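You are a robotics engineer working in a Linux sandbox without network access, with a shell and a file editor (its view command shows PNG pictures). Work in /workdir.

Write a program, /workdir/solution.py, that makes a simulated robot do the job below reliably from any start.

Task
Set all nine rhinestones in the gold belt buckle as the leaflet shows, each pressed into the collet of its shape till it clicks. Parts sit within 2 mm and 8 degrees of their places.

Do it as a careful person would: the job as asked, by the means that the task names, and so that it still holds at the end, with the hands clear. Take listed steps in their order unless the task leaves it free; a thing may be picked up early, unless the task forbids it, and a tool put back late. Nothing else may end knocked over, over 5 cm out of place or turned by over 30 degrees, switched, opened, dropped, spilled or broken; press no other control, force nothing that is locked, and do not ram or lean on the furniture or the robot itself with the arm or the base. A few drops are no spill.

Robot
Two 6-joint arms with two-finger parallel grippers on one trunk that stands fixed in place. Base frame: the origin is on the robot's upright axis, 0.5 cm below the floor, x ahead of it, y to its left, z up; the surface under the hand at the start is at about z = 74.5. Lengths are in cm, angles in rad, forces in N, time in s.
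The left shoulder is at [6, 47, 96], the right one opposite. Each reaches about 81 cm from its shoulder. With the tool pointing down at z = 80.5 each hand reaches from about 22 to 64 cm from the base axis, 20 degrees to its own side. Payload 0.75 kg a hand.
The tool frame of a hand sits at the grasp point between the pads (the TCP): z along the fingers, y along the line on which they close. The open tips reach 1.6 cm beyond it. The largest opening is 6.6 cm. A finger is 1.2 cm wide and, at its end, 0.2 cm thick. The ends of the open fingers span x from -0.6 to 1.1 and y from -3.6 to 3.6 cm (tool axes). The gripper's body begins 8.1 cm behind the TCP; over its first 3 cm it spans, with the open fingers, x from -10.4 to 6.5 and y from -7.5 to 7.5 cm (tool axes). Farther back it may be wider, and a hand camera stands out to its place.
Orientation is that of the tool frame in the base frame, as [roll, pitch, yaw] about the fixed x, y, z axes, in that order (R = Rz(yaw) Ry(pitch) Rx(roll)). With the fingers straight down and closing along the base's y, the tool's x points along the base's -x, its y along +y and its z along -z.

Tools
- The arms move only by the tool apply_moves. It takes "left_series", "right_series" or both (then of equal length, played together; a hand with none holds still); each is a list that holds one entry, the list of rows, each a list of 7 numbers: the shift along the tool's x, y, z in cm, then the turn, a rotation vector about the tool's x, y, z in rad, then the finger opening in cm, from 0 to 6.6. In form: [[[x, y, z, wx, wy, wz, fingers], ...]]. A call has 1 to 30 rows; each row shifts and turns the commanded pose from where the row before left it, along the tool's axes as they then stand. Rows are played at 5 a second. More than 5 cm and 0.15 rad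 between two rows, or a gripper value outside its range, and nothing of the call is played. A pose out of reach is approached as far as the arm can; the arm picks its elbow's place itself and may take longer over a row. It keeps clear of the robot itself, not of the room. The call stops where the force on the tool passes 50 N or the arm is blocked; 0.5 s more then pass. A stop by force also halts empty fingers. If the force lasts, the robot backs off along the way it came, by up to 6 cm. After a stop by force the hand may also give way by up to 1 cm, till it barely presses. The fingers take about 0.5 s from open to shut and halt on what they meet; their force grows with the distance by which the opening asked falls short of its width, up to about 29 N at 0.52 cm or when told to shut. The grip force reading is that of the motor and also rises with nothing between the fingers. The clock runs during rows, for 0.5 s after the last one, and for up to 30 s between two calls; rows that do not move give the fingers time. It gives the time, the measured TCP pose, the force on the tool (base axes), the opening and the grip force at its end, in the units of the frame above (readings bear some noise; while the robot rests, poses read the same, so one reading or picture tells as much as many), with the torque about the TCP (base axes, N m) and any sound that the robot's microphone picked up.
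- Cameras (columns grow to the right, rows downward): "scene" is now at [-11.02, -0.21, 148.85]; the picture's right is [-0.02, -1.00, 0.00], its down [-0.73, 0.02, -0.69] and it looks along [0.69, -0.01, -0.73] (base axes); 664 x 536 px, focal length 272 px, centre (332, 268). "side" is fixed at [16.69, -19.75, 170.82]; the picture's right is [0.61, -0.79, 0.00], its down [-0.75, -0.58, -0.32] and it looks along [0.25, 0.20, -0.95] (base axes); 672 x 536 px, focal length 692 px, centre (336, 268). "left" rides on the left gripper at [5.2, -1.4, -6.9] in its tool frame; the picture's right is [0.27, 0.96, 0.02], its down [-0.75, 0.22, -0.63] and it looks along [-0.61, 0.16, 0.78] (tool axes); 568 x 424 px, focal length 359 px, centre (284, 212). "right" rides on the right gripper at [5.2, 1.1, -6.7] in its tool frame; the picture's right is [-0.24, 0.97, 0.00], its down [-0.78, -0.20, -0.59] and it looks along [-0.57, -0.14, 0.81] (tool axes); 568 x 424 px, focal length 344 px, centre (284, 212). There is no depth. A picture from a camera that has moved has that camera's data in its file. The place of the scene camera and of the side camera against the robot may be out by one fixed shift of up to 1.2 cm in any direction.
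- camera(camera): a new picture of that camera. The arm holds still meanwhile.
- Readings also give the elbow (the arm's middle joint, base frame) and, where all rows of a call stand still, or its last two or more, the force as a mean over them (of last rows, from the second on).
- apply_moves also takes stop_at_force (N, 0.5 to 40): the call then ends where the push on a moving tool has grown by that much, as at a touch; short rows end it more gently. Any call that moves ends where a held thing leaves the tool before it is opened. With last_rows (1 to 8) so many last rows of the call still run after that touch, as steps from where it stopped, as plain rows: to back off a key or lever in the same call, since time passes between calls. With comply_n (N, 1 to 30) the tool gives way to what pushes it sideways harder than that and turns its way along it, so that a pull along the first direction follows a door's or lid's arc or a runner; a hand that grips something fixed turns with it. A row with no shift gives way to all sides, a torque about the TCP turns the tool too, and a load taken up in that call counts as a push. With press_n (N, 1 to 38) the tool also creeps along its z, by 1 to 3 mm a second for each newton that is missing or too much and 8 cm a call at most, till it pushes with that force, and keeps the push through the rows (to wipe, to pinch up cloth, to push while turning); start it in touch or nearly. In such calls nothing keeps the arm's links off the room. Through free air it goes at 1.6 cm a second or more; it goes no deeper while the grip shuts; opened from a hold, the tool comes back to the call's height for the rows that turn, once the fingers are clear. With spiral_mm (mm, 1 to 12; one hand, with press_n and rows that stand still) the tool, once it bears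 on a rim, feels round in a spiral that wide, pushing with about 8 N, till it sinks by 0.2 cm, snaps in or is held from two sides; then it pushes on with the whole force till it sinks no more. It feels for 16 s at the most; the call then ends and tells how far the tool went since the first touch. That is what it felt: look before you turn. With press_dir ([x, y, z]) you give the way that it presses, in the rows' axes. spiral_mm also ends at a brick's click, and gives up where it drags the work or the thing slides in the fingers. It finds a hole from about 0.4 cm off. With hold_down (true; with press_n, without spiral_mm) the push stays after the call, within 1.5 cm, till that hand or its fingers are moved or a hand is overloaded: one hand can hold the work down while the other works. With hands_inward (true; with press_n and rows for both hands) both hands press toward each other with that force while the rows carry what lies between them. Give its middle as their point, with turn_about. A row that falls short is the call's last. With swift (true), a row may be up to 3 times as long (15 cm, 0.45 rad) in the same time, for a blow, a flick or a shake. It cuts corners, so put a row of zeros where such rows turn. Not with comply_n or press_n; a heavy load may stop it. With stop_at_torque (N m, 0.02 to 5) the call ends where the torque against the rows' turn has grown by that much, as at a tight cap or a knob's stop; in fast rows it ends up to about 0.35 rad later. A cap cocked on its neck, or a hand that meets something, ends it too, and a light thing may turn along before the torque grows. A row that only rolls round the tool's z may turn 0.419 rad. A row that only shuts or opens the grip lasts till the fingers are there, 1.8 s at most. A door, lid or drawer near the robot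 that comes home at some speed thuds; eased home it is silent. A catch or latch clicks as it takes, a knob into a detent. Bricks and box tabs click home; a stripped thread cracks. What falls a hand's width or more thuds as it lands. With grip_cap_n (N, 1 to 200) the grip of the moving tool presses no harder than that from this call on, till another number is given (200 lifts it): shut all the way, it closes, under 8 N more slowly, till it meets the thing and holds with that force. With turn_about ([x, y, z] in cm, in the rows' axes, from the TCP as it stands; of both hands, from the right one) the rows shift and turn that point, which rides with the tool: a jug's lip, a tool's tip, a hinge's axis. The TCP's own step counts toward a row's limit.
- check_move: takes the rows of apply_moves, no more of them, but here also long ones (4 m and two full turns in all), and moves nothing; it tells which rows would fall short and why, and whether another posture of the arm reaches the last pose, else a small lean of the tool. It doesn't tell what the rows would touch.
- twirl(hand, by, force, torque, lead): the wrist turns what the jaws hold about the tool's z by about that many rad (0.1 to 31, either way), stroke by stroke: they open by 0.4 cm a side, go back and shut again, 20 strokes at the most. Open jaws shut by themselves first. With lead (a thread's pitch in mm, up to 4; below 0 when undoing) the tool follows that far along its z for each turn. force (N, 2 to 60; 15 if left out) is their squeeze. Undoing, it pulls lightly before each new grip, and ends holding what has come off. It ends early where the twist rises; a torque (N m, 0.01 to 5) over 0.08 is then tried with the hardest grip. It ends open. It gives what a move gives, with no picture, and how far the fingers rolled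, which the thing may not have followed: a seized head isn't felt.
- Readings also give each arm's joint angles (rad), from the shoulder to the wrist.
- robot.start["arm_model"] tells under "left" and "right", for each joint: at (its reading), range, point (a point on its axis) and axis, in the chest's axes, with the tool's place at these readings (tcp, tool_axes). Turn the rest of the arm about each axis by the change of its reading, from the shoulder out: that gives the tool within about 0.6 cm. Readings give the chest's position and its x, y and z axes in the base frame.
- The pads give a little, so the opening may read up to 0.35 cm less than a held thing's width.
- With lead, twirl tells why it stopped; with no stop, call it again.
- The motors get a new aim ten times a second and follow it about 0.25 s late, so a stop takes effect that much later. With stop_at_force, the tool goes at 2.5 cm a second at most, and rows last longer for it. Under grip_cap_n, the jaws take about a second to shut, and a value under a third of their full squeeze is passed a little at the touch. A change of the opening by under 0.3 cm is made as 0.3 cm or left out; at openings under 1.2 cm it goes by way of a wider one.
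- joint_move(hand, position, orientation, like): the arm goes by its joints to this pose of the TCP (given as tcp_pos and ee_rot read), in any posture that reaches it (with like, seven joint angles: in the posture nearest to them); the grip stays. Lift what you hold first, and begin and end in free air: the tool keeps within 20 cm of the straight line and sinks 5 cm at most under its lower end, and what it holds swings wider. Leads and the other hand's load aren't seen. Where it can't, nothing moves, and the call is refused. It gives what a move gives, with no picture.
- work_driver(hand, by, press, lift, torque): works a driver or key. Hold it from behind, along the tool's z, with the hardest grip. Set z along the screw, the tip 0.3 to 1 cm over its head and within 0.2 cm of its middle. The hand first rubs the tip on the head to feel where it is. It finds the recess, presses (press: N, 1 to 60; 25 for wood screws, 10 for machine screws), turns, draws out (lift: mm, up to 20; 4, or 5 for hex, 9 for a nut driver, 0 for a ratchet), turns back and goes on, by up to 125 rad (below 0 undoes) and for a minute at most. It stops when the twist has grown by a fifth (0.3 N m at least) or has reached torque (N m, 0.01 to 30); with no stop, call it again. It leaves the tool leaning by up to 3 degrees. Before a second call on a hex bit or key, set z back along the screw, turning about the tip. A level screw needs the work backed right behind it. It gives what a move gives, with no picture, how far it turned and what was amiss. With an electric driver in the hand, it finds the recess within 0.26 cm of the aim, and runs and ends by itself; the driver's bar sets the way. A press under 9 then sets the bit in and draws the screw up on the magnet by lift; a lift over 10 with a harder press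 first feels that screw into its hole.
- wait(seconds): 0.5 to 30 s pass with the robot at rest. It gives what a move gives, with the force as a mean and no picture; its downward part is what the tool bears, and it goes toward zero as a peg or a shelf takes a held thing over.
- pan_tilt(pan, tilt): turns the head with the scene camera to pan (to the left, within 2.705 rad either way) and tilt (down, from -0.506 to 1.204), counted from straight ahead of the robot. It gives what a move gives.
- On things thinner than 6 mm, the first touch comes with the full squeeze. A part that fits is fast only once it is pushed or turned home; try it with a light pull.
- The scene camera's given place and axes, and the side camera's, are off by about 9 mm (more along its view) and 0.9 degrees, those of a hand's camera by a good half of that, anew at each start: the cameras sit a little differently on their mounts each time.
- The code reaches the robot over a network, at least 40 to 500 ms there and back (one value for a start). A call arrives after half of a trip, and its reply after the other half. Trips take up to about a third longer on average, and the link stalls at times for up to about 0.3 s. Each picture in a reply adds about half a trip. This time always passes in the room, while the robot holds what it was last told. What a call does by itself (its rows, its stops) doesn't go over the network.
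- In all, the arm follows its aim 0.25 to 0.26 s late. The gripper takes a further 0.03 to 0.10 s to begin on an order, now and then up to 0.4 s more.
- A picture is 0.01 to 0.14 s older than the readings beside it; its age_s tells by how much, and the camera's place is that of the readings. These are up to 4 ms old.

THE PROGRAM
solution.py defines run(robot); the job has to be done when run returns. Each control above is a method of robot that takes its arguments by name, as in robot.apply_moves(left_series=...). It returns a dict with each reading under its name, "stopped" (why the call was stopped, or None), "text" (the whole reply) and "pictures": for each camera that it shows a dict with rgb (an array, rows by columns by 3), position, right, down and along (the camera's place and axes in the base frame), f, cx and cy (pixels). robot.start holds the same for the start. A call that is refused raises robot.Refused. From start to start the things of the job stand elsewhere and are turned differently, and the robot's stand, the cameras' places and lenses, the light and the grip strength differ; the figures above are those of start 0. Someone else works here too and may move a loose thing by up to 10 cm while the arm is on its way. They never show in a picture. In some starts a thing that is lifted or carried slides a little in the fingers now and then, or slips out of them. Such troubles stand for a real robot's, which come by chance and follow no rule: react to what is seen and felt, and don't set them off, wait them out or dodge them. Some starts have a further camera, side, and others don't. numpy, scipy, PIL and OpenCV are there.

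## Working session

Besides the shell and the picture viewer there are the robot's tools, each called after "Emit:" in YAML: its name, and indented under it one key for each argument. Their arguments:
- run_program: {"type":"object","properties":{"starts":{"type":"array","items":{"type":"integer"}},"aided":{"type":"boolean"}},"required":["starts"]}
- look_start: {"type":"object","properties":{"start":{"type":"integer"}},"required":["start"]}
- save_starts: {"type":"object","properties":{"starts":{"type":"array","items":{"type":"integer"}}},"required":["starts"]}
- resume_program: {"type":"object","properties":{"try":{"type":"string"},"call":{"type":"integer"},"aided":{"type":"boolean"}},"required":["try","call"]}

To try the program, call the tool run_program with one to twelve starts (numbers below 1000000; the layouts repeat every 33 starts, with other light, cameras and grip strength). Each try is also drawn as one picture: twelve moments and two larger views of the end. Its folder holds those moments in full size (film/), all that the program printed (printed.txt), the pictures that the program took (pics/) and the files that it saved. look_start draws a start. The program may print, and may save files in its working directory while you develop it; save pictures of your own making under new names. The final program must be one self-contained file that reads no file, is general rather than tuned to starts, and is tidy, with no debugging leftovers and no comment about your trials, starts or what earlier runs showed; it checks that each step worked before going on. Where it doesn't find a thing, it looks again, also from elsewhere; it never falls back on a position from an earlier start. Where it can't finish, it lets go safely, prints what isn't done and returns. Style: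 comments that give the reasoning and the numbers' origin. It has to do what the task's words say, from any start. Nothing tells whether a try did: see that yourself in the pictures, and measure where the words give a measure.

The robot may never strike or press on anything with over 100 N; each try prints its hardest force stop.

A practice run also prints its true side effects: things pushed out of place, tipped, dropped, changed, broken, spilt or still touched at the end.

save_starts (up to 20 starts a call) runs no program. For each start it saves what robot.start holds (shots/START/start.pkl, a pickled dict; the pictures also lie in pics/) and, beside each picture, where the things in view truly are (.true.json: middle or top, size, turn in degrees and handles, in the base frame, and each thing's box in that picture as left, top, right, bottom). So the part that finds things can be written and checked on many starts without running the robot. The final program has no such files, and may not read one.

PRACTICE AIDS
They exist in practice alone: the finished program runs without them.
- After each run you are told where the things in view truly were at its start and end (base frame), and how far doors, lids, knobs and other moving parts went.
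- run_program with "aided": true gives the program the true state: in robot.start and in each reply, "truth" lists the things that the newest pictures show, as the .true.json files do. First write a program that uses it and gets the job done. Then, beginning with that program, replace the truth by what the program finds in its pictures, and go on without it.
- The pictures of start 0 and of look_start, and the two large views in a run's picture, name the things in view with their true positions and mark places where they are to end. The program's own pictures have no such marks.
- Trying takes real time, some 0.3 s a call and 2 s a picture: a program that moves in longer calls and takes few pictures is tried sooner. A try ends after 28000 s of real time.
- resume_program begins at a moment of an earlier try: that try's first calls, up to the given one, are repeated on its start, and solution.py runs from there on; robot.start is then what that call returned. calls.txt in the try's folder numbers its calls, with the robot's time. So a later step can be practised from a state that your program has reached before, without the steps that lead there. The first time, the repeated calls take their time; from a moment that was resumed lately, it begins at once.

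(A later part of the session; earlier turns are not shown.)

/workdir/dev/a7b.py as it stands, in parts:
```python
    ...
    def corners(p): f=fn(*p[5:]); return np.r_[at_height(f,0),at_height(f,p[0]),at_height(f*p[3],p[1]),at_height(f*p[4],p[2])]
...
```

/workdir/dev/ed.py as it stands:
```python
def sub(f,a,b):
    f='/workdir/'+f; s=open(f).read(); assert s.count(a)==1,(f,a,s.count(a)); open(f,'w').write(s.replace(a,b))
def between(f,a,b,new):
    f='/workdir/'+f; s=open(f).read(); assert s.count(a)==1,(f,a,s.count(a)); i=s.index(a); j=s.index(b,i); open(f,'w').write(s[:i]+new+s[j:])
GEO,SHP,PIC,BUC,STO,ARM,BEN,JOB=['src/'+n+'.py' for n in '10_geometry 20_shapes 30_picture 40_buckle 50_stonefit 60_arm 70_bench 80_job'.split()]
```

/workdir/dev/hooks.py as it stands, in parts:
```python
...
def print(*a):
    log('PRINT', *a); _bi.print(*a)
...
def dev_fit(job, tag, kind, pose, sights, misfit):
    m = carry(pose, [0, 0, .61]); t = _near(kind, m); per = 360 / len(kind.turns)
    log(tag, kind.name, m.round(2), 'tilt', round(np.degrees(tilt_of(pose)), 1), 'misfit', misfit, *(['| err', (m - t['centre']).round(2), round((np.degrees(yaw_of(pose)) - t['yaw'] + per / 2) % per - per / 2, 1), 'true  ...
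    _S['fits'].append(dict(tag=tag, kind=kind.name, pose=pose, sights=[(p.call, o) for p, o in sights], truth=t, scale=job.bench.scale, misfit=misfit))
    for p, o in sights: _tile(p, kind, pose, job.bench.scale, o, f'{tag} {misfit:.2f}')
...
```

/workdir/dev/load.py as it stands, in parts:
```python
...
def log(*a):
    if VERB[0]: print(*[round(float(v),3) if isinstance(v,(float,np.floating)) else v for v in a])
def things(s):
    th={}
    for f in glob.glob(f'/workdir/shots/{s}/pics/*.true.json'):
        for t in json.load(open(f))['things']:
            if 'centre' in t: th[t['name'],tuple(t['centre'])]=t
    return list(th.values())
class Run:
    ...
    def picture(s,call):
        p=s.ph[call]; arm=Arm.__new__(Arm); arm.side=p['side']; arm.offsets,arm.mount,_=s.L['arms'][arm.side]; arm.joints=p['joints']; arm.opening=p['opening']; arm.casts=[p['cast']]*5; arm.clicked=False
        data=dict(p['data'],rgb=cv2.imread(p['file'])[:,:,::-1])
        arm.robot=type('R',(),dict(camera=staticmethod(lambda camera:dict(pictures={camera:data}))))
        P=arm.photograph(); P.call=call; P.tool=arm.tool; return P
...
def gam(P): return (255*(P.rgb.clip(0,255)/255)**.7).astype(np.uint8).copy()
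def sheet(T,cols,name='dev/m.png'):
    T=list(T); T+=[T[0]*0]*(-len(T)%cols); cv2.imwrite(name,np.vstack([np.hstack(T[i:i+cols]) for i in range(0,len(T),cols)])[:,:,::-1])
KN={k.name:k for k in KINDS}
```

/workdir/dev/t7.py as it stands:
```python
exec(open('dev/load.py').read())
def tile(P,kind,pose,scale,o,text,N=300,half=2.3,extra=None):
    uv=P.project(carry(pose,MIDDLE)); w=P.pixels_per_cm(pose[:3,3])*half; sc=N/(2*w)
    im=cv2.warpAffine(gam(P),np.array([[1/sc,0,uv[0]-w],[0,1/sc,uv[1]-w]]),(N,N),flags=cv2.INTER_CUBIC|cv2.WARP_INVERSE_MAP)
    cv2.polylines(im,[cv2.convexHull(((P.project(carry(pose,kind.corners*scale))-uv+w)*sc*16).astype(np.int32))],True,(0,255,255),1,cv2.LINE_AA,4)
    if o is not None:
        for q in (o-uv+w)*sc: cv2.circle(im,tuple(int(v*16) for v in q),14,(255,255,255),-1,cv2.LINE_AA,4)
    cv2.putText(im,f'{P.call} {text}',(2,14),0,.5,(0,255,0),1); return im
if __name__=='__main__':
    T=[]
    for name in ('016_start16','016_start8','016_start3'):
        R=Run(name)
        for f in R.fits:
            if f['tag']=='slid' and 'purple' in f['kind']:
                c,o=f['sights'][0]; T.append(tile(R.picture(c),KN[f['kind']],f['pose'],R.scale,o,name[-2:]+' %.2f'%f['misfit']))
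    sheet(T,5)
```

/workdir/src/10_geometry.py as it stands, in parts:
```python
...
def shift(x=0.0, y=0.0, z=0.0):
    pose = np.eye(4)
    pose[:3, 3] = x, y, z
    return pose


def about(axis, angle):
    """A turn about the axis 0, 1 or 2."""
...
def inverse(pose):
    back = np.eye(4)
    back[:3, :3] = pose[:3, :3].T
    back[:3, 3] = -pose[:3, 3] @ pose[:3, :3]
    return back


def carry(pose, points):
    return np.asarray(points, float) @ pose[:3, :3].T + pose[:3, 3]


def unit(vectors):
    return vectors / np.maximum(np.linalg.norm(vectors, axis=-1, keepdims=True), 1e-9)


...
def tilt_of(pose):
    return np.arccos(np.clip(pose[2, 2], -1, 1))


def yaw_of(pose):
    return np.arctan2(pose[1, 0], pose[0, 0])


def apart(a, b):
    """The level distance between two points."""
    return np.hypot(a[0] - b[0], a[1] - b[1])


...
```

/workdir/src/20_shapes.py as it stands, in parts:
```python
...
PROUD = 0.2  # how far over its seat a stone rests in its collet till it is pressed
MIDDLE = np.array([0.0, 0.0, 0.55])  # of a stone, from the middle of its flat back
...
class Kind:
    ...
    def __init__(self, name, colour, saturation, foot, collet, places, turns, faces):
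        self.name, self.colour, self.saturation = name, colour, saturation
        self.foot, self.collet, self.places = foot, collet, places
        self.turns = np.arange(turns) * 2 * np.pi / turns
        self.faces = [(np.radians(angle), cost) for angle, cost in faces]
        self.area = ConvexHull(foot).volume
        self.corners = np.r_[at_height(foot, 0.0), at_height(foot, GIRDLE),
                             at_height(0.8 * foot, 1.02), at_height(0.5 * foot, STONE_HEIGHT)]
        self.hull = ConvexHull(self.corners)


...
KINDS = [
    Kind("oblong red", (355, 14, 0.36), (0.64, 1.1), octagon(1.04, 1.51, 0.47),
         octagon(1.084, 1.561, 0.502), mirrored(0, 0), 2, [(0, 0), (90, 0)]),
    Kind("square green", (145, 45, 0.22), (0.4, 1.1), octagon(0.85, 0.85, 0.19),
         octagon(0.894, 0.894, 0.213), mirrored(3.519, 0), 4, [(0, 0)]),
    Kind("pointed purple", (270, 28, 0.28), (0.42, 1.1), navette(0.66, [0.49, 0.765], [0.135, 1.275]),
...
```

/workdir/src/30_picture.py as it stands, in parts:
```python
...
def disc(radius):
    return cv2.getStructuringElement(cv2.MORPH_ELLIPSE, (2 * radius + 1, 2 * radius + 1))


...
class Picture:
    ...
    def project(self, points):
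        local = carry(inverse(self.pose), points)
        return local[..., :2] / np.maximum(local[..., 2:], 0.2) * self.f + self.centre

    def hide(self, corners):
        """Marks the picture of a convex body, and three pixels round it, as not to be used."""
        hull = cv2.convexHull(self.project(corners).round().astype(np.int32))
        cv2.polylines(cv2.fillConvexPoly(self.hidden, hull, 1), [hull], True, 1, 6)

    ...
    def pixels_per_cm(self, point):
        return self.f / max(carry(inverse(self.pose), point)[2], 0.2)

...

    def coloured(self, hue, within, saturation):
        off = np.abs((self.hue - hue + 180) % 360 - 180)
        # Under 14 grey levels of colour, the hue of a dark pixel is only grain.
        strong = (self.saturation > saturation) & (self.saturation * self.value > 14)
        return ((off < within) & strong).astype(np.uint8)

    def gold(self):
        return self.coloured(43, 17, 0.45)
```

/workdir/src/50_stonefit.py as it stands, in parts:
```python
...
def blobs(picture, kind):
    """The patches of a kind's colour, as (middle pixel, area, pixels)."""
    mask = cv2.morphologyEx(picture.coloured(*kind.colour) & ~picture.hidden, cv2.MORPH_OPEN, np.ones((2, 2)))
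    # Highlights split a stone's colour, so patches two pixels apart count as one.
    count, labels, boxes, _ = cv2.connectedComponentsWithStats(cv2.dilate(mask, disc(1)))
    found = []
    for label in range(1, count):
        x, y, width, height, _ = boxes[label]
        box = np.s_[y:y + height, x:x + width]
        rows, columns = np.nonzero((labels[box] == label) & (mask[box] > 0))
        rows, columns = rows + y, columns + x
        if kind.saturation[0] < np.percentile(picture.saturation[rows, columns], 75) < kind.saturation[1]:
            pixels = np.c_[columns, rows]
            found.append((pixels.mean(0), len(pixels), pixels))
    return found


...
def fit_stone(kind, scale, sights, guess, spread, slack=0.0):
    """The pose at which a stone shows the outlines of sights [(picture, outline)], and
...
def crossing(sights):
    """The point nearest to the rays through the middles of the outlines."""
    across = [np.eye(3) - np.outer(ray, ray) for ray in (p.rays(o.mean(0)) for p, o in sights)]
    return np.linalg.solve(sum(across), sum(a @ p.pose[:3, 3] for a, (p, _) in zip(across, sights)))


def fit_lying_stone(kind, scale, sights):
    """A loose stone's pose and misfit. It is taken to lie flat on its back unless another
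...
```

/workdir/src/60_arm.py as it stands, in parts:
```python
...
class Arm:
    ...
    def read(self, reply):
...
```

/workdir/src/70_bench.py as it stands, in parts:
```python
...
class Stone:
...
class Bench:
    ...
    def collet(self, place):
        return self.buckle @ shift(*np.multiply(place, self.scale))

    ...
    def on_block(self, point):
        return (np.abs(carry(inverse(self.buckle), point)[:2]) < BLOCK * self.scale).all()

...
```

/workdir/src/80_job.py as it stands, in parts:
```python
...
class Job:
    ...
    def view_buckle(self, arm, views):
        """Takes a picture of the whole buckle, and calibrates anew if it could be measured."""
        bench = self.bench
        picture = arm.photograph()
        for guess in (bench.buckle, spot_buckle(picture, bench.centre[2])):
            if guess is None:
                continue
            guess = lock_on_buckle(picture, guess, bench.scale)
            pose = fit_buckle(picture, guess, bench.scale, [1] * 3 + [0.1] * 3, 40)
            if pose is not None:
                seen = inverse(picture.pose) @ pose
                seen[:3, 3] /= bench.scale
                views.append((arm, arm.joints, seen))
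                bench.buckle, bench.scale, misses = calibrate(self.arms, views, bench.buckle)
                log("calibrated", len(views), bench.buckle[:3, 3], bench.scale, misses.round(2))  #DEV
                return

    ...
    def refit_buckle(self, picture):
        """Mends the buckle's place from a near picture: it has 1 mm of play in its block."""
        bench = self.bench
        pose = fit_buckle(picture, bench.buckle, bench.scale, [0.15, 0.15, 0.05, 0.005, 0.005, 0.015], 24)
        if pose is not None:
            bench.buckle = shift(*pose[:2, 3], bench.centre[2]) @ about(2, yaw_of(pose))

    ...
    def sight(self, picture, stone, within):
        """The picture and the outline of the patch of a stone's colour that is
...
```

View /workdir/dev/m.png

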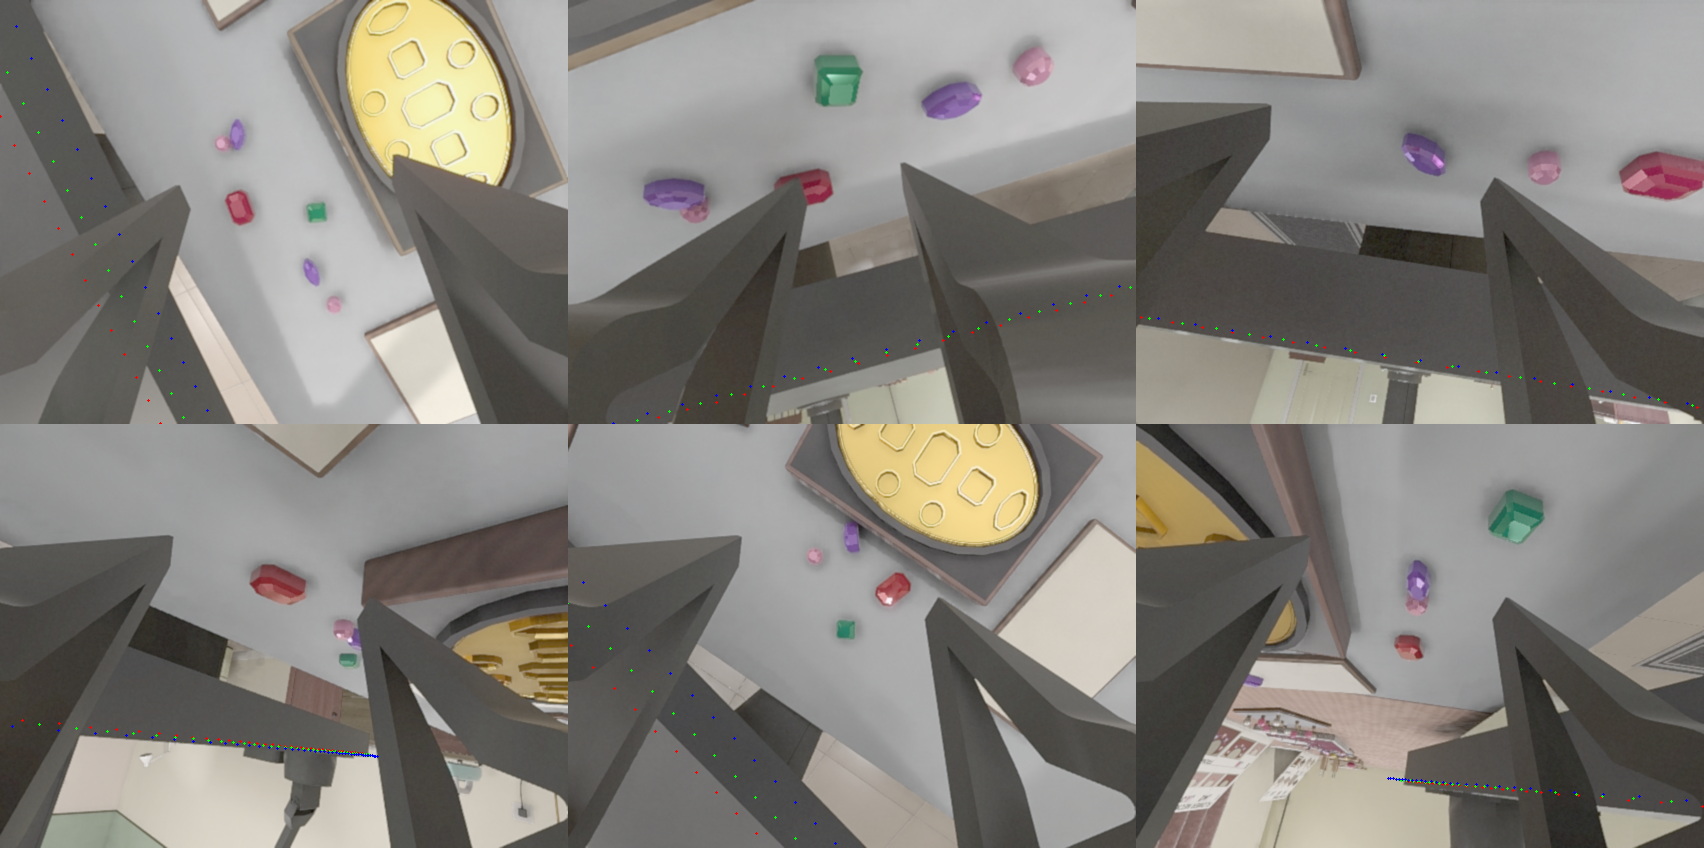

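```bash
cd /workdir && cat dev/feas.py; cat > dev/t14.py <<'E'
exec(open('dev/load.py').read())
for s in range(1,20):
    th=things(s); B=[t for t in th if 'stone board' in t['name']]; S=[t for t in th if 'rhinestone' in t['name']]
    if s==1: print(B[0]); print(sorted({t['name'] for t in th}))
    out=[]
    for t in S:
        for b in B:
            l=carry(inverse(shift(*b['centre'])@about(2,np.radians(b['yaw']))),t['centre']); h=np.array(b['size'][:2])/2
            d=np.abs(l[:2])-h; dist=np.linalg.norm(np.maximum(d,0))+min(d.max(),0)
            if -1<dist<2.6: out.append((t['name'].split()[1],round(float(dist),1),round(float(l[2]),1),t['tilt']))
    print(s,len(S),len(B),out,[(t['name'].split()[1],t['tilt']) for t in S if t['tilt']>3])
E
python3 dev/t14.py
```

```text
exec(open('dev/load.py').read())
R=Run('010_start6')
def fake(s):
    th=things(s); st=pickle.load(open(f'shots/{s}/start.pkl','rb')); d=st['pictures']['scene']; P=Picture(d,colour_cast(d['rgb']))
    b=[t for t in th if 'buckle' in t['name']]; l=[t for t in th if t['name']=='leaflet' and abs(t['centre'][1])<30]
    stones=[t for t in th if 'rhinestone' in t['name']]; tb=np.median(sorted(t['foot_top_z'][0] for t in stones)[:5])
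    if b: b=b[0]; sc=b['size'][0]/16.25; B=shift(*b['centre'][:2],tb+2.7*sc)@about(2,np.radians(b['yaw']))
    else: sc=1.03; B=spot_buckle(P,tb+2.78)
    if l: l=l[0]; F=shift(*l['centre'][:2],B[2,3]-2.7)@about(2,np.radians(l['yaw']))@shift(y=-l['size'][1]/2)
    else: F=spot_leaflet(P,B)
    job=Job.__new__(Job); job.arms=[]
    for side in SHOULDER:
        a=Arm.__new__(Arm); a.side=side; a.offsets=np.zeros(6); a.mount=R.L['arms'][side][1]; a.parked=True; a.joints=a.solve(shift(30, 0.9 * SHOULDER[side][1], 105) @ pointing(np.pi, 0)); job.arms.append(a)
        a.opening=a.grip=6.6; a.reset_aim=lambda:None; a.through=lambda c,a=a:setattr(a,'joints',c[-1])
    job.photograph=lambda arm:arm.tool@arm.mount
    job.bench=Bench(B,F); job.bench.scale=sc
    for t in stones:
        k=[k for k in KINDS if k.name in t['name']][0]
        S=Stone(k,np.zeros(3)); S.pose=shift(*t['centre'][:2],t['centre'][2]-.61)@about(2,np.radians(t['yaw'])); S.measured=True; job.bench.loose.append(S)
    return job
if __name__=='__main__':
  for s in map(int,sys.argv[1:]):
    job=fake(s); bench=job.bench; o=[]; t0=time.time(); pr=[]
    for kind in KINDS:
        for S in sorted([S for S in bench.loose if S.kind is kind],key=lambda S:apart(S.middle,bench.centre)):
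            arm=job.nearest_arm(S.middle); tag=f"{kind.name}{S.middle[:2].round()}"
            try:
                a=unit(S.middle-job.look_at(arm,S.middle,14,stone=S)[:3,3]); b=unit(S.middle-job.look_at(arm,S.middle,14,1.0,a,S)[:3,3]); v=np.degrees(np.arccos([-a[2],a@b])).round()
                if v[0]>20 or v[1]<45: o.append(f'{tag} views {v}')
                p=plan_setting(bench,job.arms,S)
                if p[0]>3:
                    spot=bench.relay_spot(S); t=time.time(); c,arm,g,turn=min((plan_relay(bench,a,S,spot) for a in job.arms),key=lambda p:p[0]); t=time.time()-t
                    l=f"{tag} direct {p[0]:.1f} relay {c:.1f} {arm.side} roll {np.degrees(np.arcsin(g.tool[2,1])):.0f} lean {np.degrees(np.arcsin(g.tool[2,0])):.0f} gap {bench.clearance(g.tool,g.opening,S):.2f} room {leeway(arm.solve(g.tool)):.2f} spare {g.opening-g.width:.2f} tip {carry(g.tool,low_corner(g.tool))-S.pose[:3,3]} {t:.0f}s"
                    o.append(l); job.go(arm,arm.over(g.tool,HOVER),g.opening)
                    S.pose=shift(*spot)@about(2,yaw_of(turn@inverse(g.tool)@S.pose)); p=plan_setting(bench,job.arms,S); o[-1]+=f' then {p[0]:.1f}'
                arm=p[1]; job.go(arm,arm.over(p[2].tool,HOVER),p[2].opening); bench.loose.remove(S); seat=bench.collet(p[3])@about(2,p[4])@shift(z=PROUD)
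                job.go(arm,arm.over(seat@inverse(S.pose)@p[2].tool,HOVER),2); S.pose=seat; c,arm,turn=plan_pressing(bench,job.arms,S); pr.append(round(float(c),1)); bench.filled[p[3]]=S
            except Setback as e: o.append(f'{tag} SETBACK {e}')
    print(s,f'{bench.buckle[:2,3].round()} press {pr} {time.time()-t0:.0f}s',*o,sep='\n    ',flush=True)
{'name': 'stone board', 'centre': [40.3, 16.7, 73.8], 'size': [10.9, 17.8, 1.1], 'yaw': -81.0, 'tilt': 0, 'foot_top_z': [73.3, 74.4], 'box': [216, 23, 329, 194]}
['gold belt buckle', 'oblong red rhinestone', 'pointed purple rhinestone', 'round pink rhinestone', 'square green rhinestone', 'stone board']
1 9 2 [('purple', 2.4, 0.1, 0)] []
2 9 2 [] []
3 9 2 [('green', 1.6, 0.1, 0)] []
4 9 2 [] []
5 9 2 [('red', -0.7, 1.1, 0)] []
6 9 2 [('green', 2.4, 0.2, 0), ('pink', -0.7, 1.1, 0)] []
7 9 2 [('pink', 2.5, 0.2, 0)] [('purple', 90)]
8 9 2 [('red', 1.3, 0.5, 18), ('pink', -0.6, 1.1, 0)] [('red', 18)]
9 9 2 [('purple', -0.8, 1.1, 0), ('pink', -0.5, 1.1, 0)] []
10 9 2 [('green', -0.7, 1.2, 0)] []
11 9 2 [('pink', 1.0, 0.1, 0)] []
12 9 2 [] []
13 9 2 [] []
14 9 2 [('red', -0.6, 1.0, 0), ('purple', -0.9, 1.0, 0)] []
15 9 2 [('pink', 1.4, 0.0, 0), ('pink', 2.0, 0.0, 0)] []
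16 9 1 [] []
17 9 2 [('green', 1.8, 0.1, 0)] []
18 9 2 [] []
19 9 2 [('pink', -1.0, 1.1, 0)] []
```

```bash
cd /workdir && cat > dev/t15.py <<'E'
__name__='x'
exec(open('dev/t7.py').read())
# look at hue/sat of held and in-collet stones
T=[]
for name,calls in (('016_start16',(261,441,509,561,385)),('016_start3',(261,313)),('016_start8',(310,271)),('016_start7',(212,254,243))):
    R=Run(name)
    for c in calls:
        f=[f for f in R.fits if f['sights'][-1][0]==c][0]; P=R.picture(c); k=KN[f['kind']]
        uv=P.project(carry(f['pose'],MIDDLE)).astype(int); w=int(P.pixels_per_cm(f['pose'][:3,3])*1.8); box=np.s_[uv[1]-w:uv[1]+w,uv[0]-w:uv[0]+w]
        T.append(cv2.resize(gam(P)[box],(200,200),interpolation=cv2.INTER_NEAREST))
        hsv=np.dstack([P.hue,np.clip(P.saturation*2.5,0,1),np.clip(P.saturation*P.value/14,0.2,1)*255]).astype(np.float32)
        im=cv2.cvtColor(hsv,cv2.COLOR_HSV2RGB).astype(np.uint8); m=P.coloured(*k.colour); im[(m-cv2.erode(m,disc(1)))>0]=0; im[P.hidden>0]//=2
        T.append(cv2.resize(im[box],(200,200),interpolation=cv2.INTER_NEAREST))
sheet(T,8)
E
rm dev/m.png; python3 dev/t15.py
```

```text
(no output)
```

View /workdir/dev/m.png

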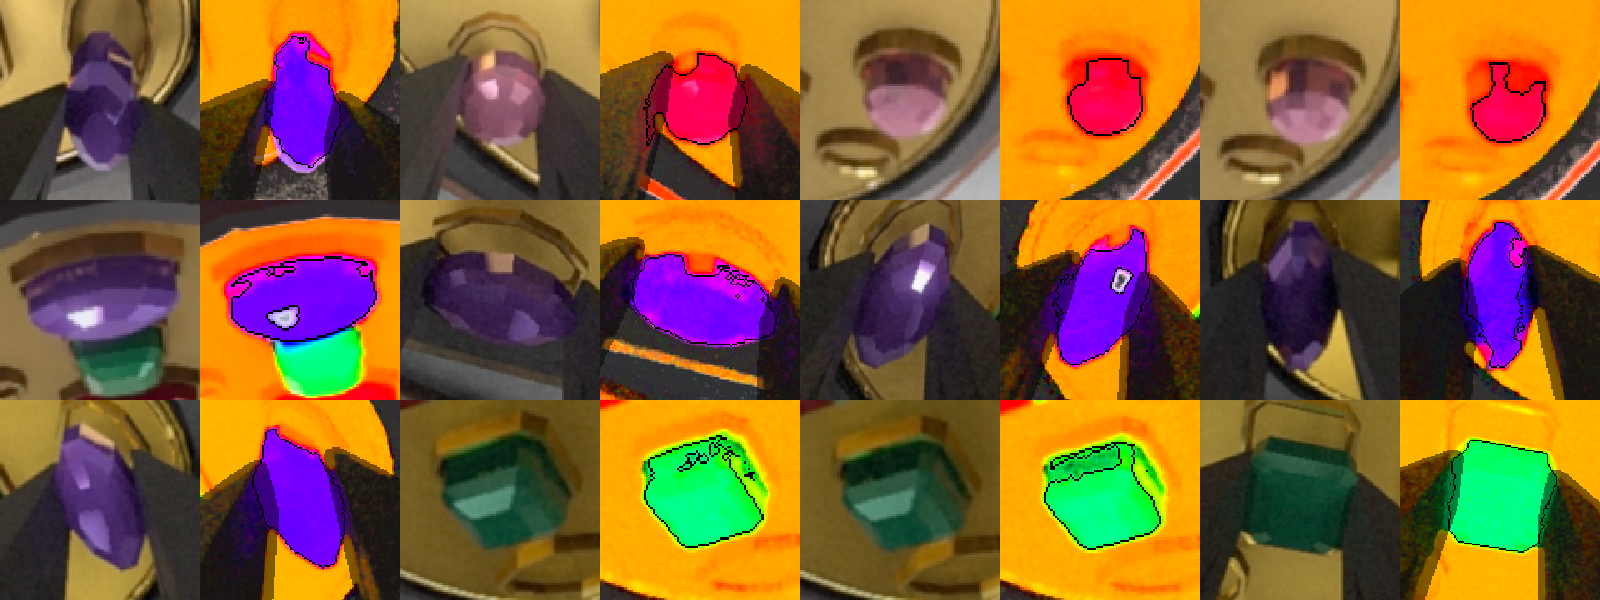

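```bash
cd /workdir && cp -r src dev/src_v2 && python3 - <<'E'
exec(open('dev/ed.py').read())
sub(PIC,'''    def coloured(self, hue, within, saturation):
        off = np.abs((self.hue - hue + 180) % 360 - 180)
        # Under 14 grey levels of colour, the hue of a dark pixel is only grain.
        strong = (self.saturation > saturation) & (self.saturation * self.value > 14)
''','''    def coloured(self, hue, within, saturation, levels=14):
        """The pixels of a colour. With under 14 grey levels of it, a dark pixel's hue may be only grain."""
        off = np.abs((self.hue - hue + 180) % 360 - 180)
        strong = (self.saturation > saturation) & (self.saturation * self.value > levels)
''')
sub(STO,'''    mask = cv2.morphologyEx(picture.coloured(*kind.colour) & ~picture.hidden, cv2.MORPH_OPEN, np.ones((2, 2)))
''','''    pure = cv2.morphologyEx(picture.coloured(*kind.colour) & ~picture.hidden, cv2.MORPH_OPEN, np.ones((2, 2)))
    # Next to gold, the facets that mirror it take on a hue between the stone's and its own.
    tinged = picture.coloured(*kind.tinge, 0.2, levels=6) & ~picture.hidden
    tinged &= cv2.dilate(pure, disc(9)) & cv2.dilate(cv2.erode(picture.gold(), disc(1)), disc(11))
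    mask = pure | cv2.morphologyEx(tinged, cv2.MORPH_OPEN, disc(1))
''')
sub(STO,'''        rows, columns = np.nonzero((labels[box] == label) & (mask[box] > 0))
        rows, columns = rows + y, columns + x
        if kind.saturation[0] < np.percentile(picture.saturation[rows, columns], 75) < kind.saturation[1]:
            pixels = np.c_[columns, rows]
''','''        patch = (labels[box] == label) & (mask[box] > 0)
        if kind.saturation[0] < np.percentile(picture.saturation[box][patch], 75) < kind.saturation[1]:
            pixels = np.argwhere(patch)[:, ::-1] + [x, y]
''')
sub(SHP,'''        self.foot, self.collet, self.places = foot, collet, places
''','''        # The hues from the stone's own up to 28 degrees short of the gold's: their middle and tolerance.
        low, high = (colour[0] - colour[1], 375) if colour[0] > 180 else (71, colour[0] + colour[1])
        self.tinge = (low + high) / 2, (high - low) / 2
        self.foot, self.collet, self.places = foot, collet, places
''')
E
cat > dev/t16.py <<'E'
__name__='x'
exec(open('dev/t7.py').read())
T=[];D=[]
for name in ('016_start16','016_start3','016_start8','016_start7'):
    R=Run(name); bench=Bench(R.buckle,R.buckle); bench.scale=R.scale
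    L=open(R.dir+'/log.txt').read().split('\n')
    clicks=[(int(l[1:l.index(']')]),eval(l[l.index('('):]),[k for k in KINDS if k.name in l][0]) for l in L if 'CLICK' in l]
    if name=='016_start7': bench.buckle=shift(*[float(v) for v in [l for l in L if 'calibrated' in l][-1].split('[')[2].split(']')[0].split()])@about(2,yaw_of(R.buckle))
    for f in R.fits:
        c=f['sights'][-1][0]
        if f['tag'] not in('measure','held') or not bench.on_block(f['pose'][:3,3]) or c>{'016_start16':565,'016_start7':260}.get(name,9999): continue
        job=Job.__new__(Job); job.bench=bench; k=KN[f['kind']]; S=Stone(k,carry(f['pose'],MIDDLE)); sights=[]
        dev_sight=lambda *a:None
        for c,o in f['sights']:
            P=R.picture(c)
            for cc,pl,kk in clicks:
                if cc<c: P.hide(carry(bench.collet(pl),1.05*R.scale*kk.corners))
            s=job.sight(P,S,1.5); sights.append(s)
        job.refit_buckle(P)
        D.append(dict(f,name=name,call=c,new=sights,buckle=bench.buckle))
        T.append(tile(P,k,f['pose'],R.scale,s[1] if s else None,name[-2:]+f['tag'][0],N=160,half=2))
pickle.dump(D,open('/tmp/D.pkl','wb')); sheet(T,11); print(len(T))
E
rm dev/m.png; python3 dev/t16.py
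```

```text
Traceback (most recent call last):
  File "/workdir/dev/t16.py", line 22, in <module>
    pickle.dump(D,open('/tmp/D.pkl','wb')); sheet(T,11); print(len(T))
    ~~~~~~~~~~~^^^^^^^^^^^^^^^^^^^^^^^^^^^
_pickle.PicklingError: Can't pickle <class 'x.Picture'>: import of module 'x' failed
```

View /workdir/dev/m.png

```text
The path /workdir/dev/m.png does not exist. Please provide a valid path.
```

```bash
cd /workdir && python3 - <<'E'
s=open('dev/t7.py').read(); t=s[s.index('def tile'):s.index("if __name__")]
open('dev/load.py','a').write(t+"def dev_sight(*a): pass\ndef dev_fit(*a): pass\n")
s=open('dev/t16.py').read().replace("__name__='x'\nexec(open('dev/t7.py').read())","exec(open('dev/load.py').read())"); open('dev/t16.py','w').write(s)
E
python3 dev/t16.py
```

```text
78
```

View /workdir/dev/m.png

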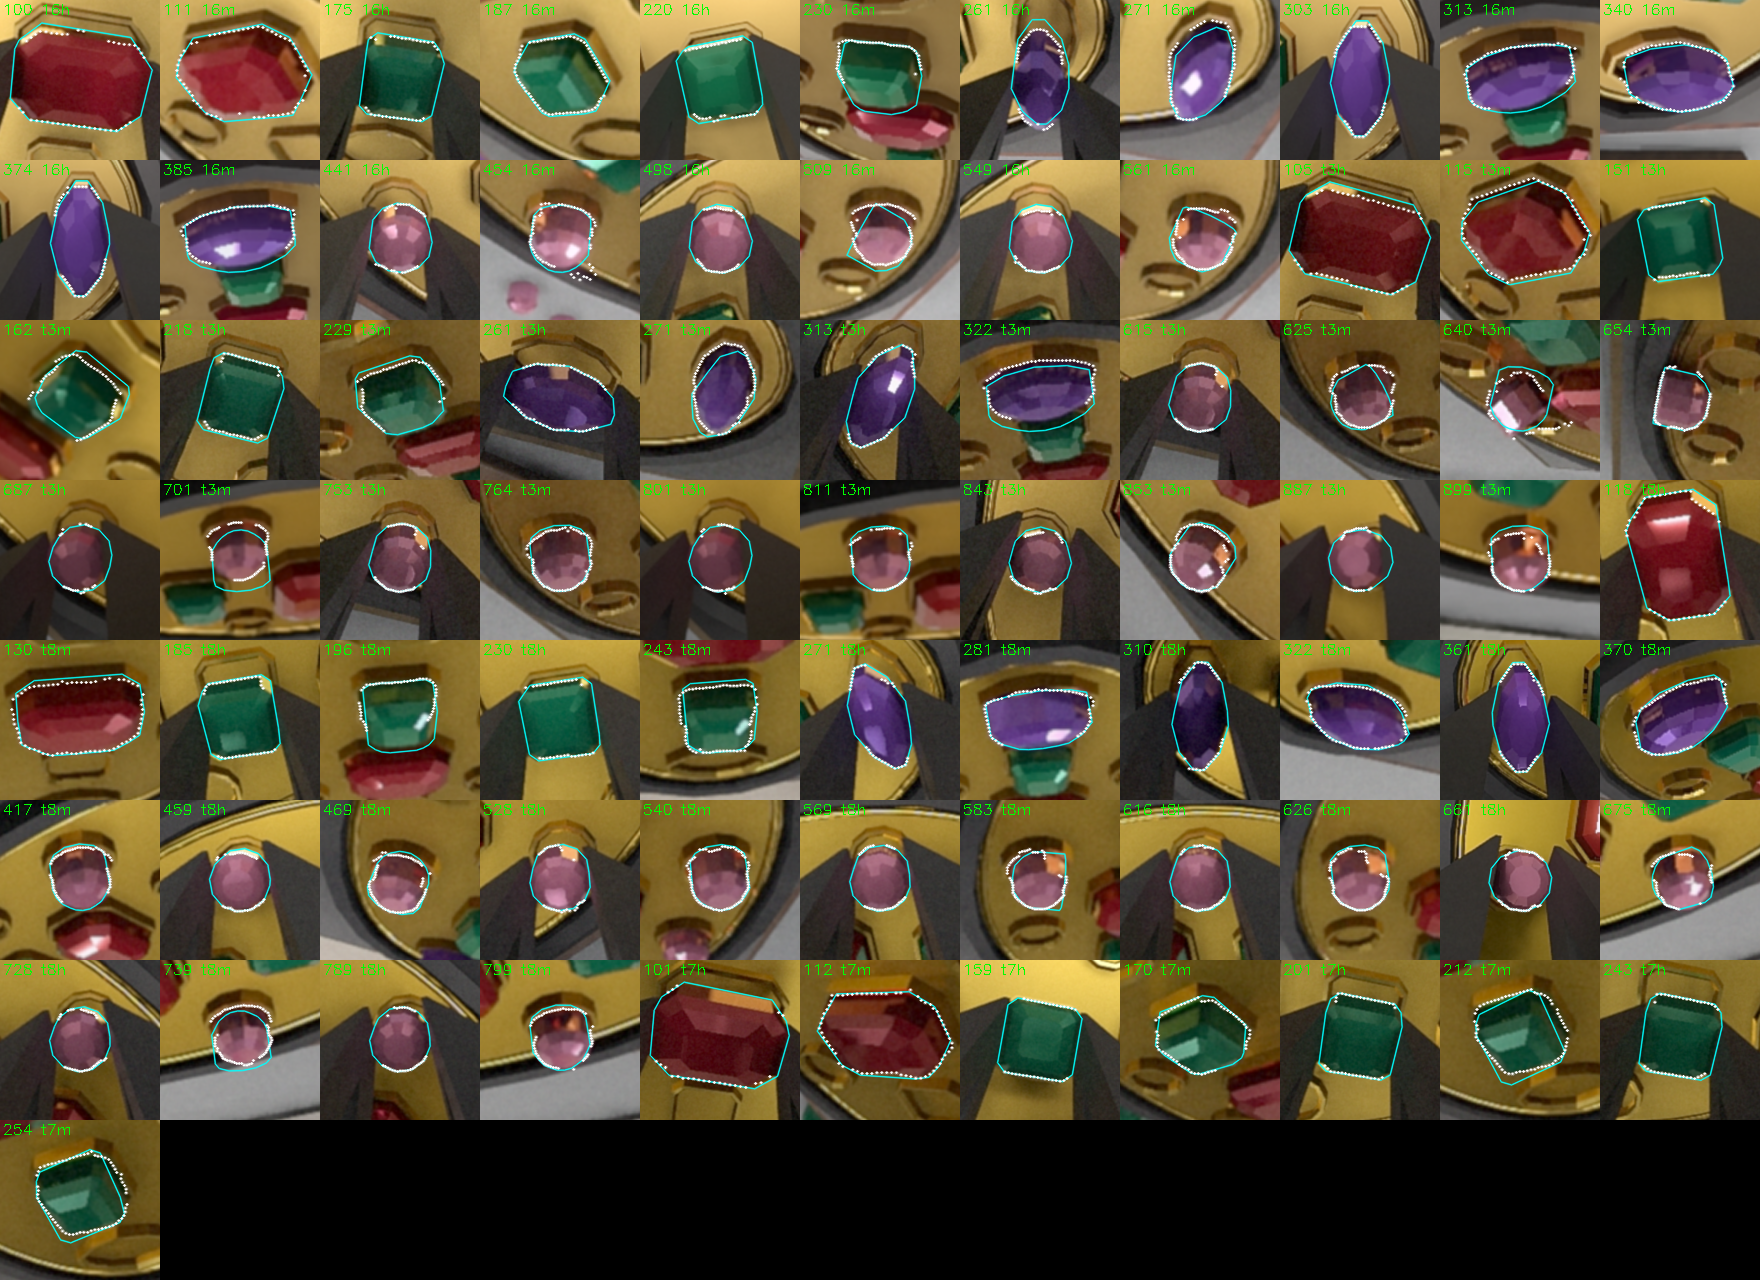

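```bash
cd /workdir && cat > dev/t17.py <<'E'
exec(open('dev/load.py').read())
D=pickle.load(open('/tmp/D.pkl','rb'))
plain0=plain_corners
def plain1(kind,pose,picture):
    eye = carry(inverse(pose), picture.pose[:3, 3]); n=kind.hull.equations[:, :3]
    back=unit(eye - kind.corners[kind.hull.simplices].mean(1)); facing=(back*n).sum(1)
    up=(2*facing[:,None]*n-back)@pose[2,:3]
    return np.unique(kind.hull.simplices[(facing > 0.28)&(up>-0.3)])
for d in D:
    if d['tag']!='measure': continue
    k=KN[d['kind']]; b=Bench(d['buckle'],d['buckle']); b.scale=d['scale']
    pl=min(k.places,key=lambda p:apart(b.collet(p)[:3,3],crossing(d['new']))); seat=b.collet(pl)@shift(z=PROUD); o=''
    for plain_corners in (plain0,plain1):
        pose,m=fit_stone(k,b.scale,d['new'],seat,[.15,.15,.15,0,0,.1],1.0); l=inverse(seat)@pose
        p2,m2=fit_lying_stone(k,b.scale,d['new'])
        o+=' | xy %.2f z %5.2f yaw %4.0f m %.2f free t%3.0f %.2f'%(np.hypot(*l[:2,3]),l[2,3],np.degrees(yaw_of(l)),m,np.degrees(tilt_of(p2)),m2)
    print(d['name'][-2:],d['call'],k.name.split()[1][:4],'T%2d'%d['truth']['tilt'],o)
E
python3 dev/t17.py
```

```text
16 111 red T 0  | xy 0.06 z  0.08 yaw   -0 m 0.90 free t  0 0.73 | xy 0.04 z  0.07 yaw    1 m 0.72 free t  0 0.62
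16 187 gree T 0  | xy 0.06 z  0.02 yaw    2 m 0.96 free t170 0.50 | xy 0.06 z  0.04 yaw   -0 m 0.67 free t 17 0.39
16 230 gree T 0  | xy 0.01 z  0.16 yaw   -0 m 0.83 free t  0 0.73 | xy 0.03 z -0.01 yaw    0 m 0.63 free t  0 0.39
16 271 purp T12  | xy 0.11 z  0.13 yaw   -7 m 1.04 free t 19 0.43 | xy 0.10 z  0.13 yaw   -7 m 1.01 free t 28 0.22
16 313 purp T13  | xy 0.19 z  0.24 yaw    6 m 0.83 free t  0 0.54 | xy 0.16 z  0.21 yaw    1 m 0.86 free t168 0.36
16 340 purp T14  | xy 0.21 z  0.07 yaw    6 m 0.97 free t 14 0.58 | xy 0.22 z  0.08 yaw    8 m 0.84 free t 19 0.38
16 385 purp T 0  | xy 0.02 z  0.17 yaw   -0 m 0.98 free t  0 0.40 | xy 0.03 z  0.05 yaw    2 m 0.84 free t171 0.33
16 454 pink T 0  | xy 0.05 z  0.13 yaw   -2 m 1.20 free t 15 0.76 | xy 0.07 z  0.07 yaw    1 m 1.05 free t  0 0.70
16 509 pink T 0  | xy 0.06 z  0.03 yaw   -2 m 1.06 free t 17 0.48 | xy 0.07 z  0.03 yaw   -2 m 0.67 free t  0 0.44
16 561 pink T 0  | xy 0.01 z  0.08 yaw    2 m 1.11 free t 15 0.54 | xy 0.03 z  0.08 yaw    1 m 0.76 free t170 0.46
t3 115 red T 0  | xy 0.03 z  0.10 yaw   -0 m 0.88 free t  0 0.70 | xy 0.03 z  0.09 yaw   -0 m 0.77 free t  0 0.55
t3 162 gree T 0  | xy 0.04 z  0.09 yaw    1 m 0.63 free t  0 0.50 | xy 0.02 z  0.08 yaw    1 m 0.49 free t  0 0.34
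t3 229 gree T 0  | xy 0.05 z  0.10 yaw   -0 m 0.95 free t  0 0.60 | xy 0.05 z  0.09 yaw   -0 m 0.84 free t  0 0.53
t3 271 purp T 0  | xy 0.04 z  0.06 yaw   -1 m 1.13 free t 16 0.62 | xy 0.05 z  0.06 yaw   -2 m 1.04 free t111 0.22
t3 322 purp T 0  | xy 0.05 z  0.10 yaw    1 m 1.04 free t 14 0.38 | xy 0.03 z  0.04 yaw    2 m 0.83 free t168 0.25
t3 625 pink T 0  | xy 0.09 z -0.03 yaw   -0 m 1.00 free t 62 0.45 | xy 0.03 z -0.01 yaw   -0 m 0.90 free t 68 0.37
t3 640 pink T128  | xy 0.41 z  0.20 yaw    4 m 2.70 free t  0 0.74 | xy 0.47 z  0.17 yaw    4 m 2.65 free t  0 0.53
t3 654 pink T90  | xy 0.25 z  0.02 yaw   -3 m 2.78 free t 88 0.18 | xy 0.35 z -0.05 yaw    1 m 2.65 free t 88 0.16
t3 701 pink T 0  | xy 0.01 z  0.02 yaw   -1 m 0.95 free t 14 0.47 | xy 0.02 z  0.03 yaw   -1 m 0.63 free t 17 0.25
t3 764 pink T 0  | xy 0.04 z  0.00 yaw   -0 m 1.10 free t 17 0.58 | xy 0.02 z -0.01 yaw    0 m 0.85 free t 18 0.49
t3 811 pink T 0  | xy 0.01 z  0.01 yaw    1 m 0.82 free t  0 0.47 | xy 0.02 z  0.00 yaw   -0 m 0.61 free t  0 0.37
t3 853 pink T 0  | xy 0.04 z  0.08 yaw    0 m 1.22 free t 30 0.54 | xy 0.03 z  0.06 yaw    1 m 0.90 free t 27 0.24
t3 899 pink T 0  | xy 0.01 z  0.00 yaw   -1 m 1.06 free t 16 0.55 | xy 0.05 z  0.02 yaw    1 m 0.49 free t  0 0.42
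t8 130 red T 0  | xy 0.01 z  0.07 yaw   -0 m 1.05 free t  0 0.43 | xy 0.03 z  0.02 yaw   -1 m 0.64 free t  0 0.50
t8 196 gree T 0  | xy 0.07 z  0.15 yaw    1 m 1.00 free t 45 0.65 | xy 0.07 z  0.12 yaw   -3 m 0.93 free t 20 0.45
t8 243 gree T 0  | xy 0.04 z  0.12 yaw    1 m 1.22 free t  0 0.73 | xy 0.04 z  0.03 yaw   -1 m 0.97 free t 40 0.59
t8 281 purp T18  | xy 0.08 z  0.01 yaw   -2 m 1.08 free t 19 0.57 | xy 0.08 z -0.02 yaw   -1 m 0.88 free t162 0.44
t8 322 purp T 0  | xy 0.08 z  0.01 yaw    1 m 1.08 free t 16 0.44 | xy 0.08 z  0.03 yaw    3 m 0.76 free t 16 0.27
t8 370 purp T 0  | xy 0.05 z  0.01 yaw   -4 m 0.69 free t  0 0.32 | xy 0.04 z -0.03 yaw   -3 m 0.48 free t  0 0.32
t8 417 pink T 0  | xy 0.06 z  0.18 yaw   -2 m 1.10 free t  0 0.72 | xy 0.09 z  0.10 yaw    2 m 0.95 free t 27 0.42
t8 469 pink T 0  | xy 0.02 z  0.00 yaw   -1 m 1.12 free t 16 0.56 | xy 0.03 z  0.00 yaw   -1 m 0.56 free t  0 0.39
t8 540 pink T 0  | xy 0.03 z  0.01 yaw   -1 m 1.00 free t 17 0.50 | xy 0.05 z  0.02 yaw   -0 m 0.79 free t 69 0.34
t8 583 pink T 0  | xy 0.10 z -0.04 yaw    0 m 1.09 free t 19 0.56 | xy 0.11 z -0.03 yaw    3 m 0.70 free t114 0.42
t8 626 pink T 0  | xy 0.18 z -0.03 yaw    0 m 0.92 free t 17 0.54 | xy 0.17 z -0.01 yaw    2 m 0.50 free t  0 0.32
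t8 675 pink T 0  | xy 0.10 z  0.02 yaw   -3 m 1.16 free t162 0.61 | xy 0.08 z -0.01 yaw   -3 m 0.86 free t 26 0.42
t8 739 pink T 0  | xy 0.15 z  0.01 yaw    1 m 1.00 free t  0 0.69 | xy 0.14 z  0.06 yaw    0 m 0.86 free t  0 0.57
t8 799 pink T 0  | xy 0.03 z  0.07 yaw    0 m 0.96 free t 18 0.56 | xy 0.04 z  0.02 yaw    2 m 0.74 free t 16 0.41
t7 112 red T 0  | xy 0.04 z  0.02 yaw    0 m 0.66 free t  0 0.52 | xy 0.01 z -0.01 yaw   -0 m 0.45 free t  0 0.43
t7 170 gree T 0  | xy 0.03 z -0.01 yaw   -1 m 0.86 free t  0 0.62 | xy 0.05 z -0.02 yaw   -1 m 0.58 free t168 0.28
t7 212 gree T 0  | xy 0.01 z -0.00 yaw    0 m 0.77 free t  0 0.66 | xy 0.01 z -0.00 yaw    1 m 0.69 free t  0 0.46
t7 254 gree T 0  | xy 0.02 z -0.04 yaw    0 m 0.70 free t  0 0.70 | xy 0.02 z -0.03 yaw    0 m 0.56 free t  0 0.38
```

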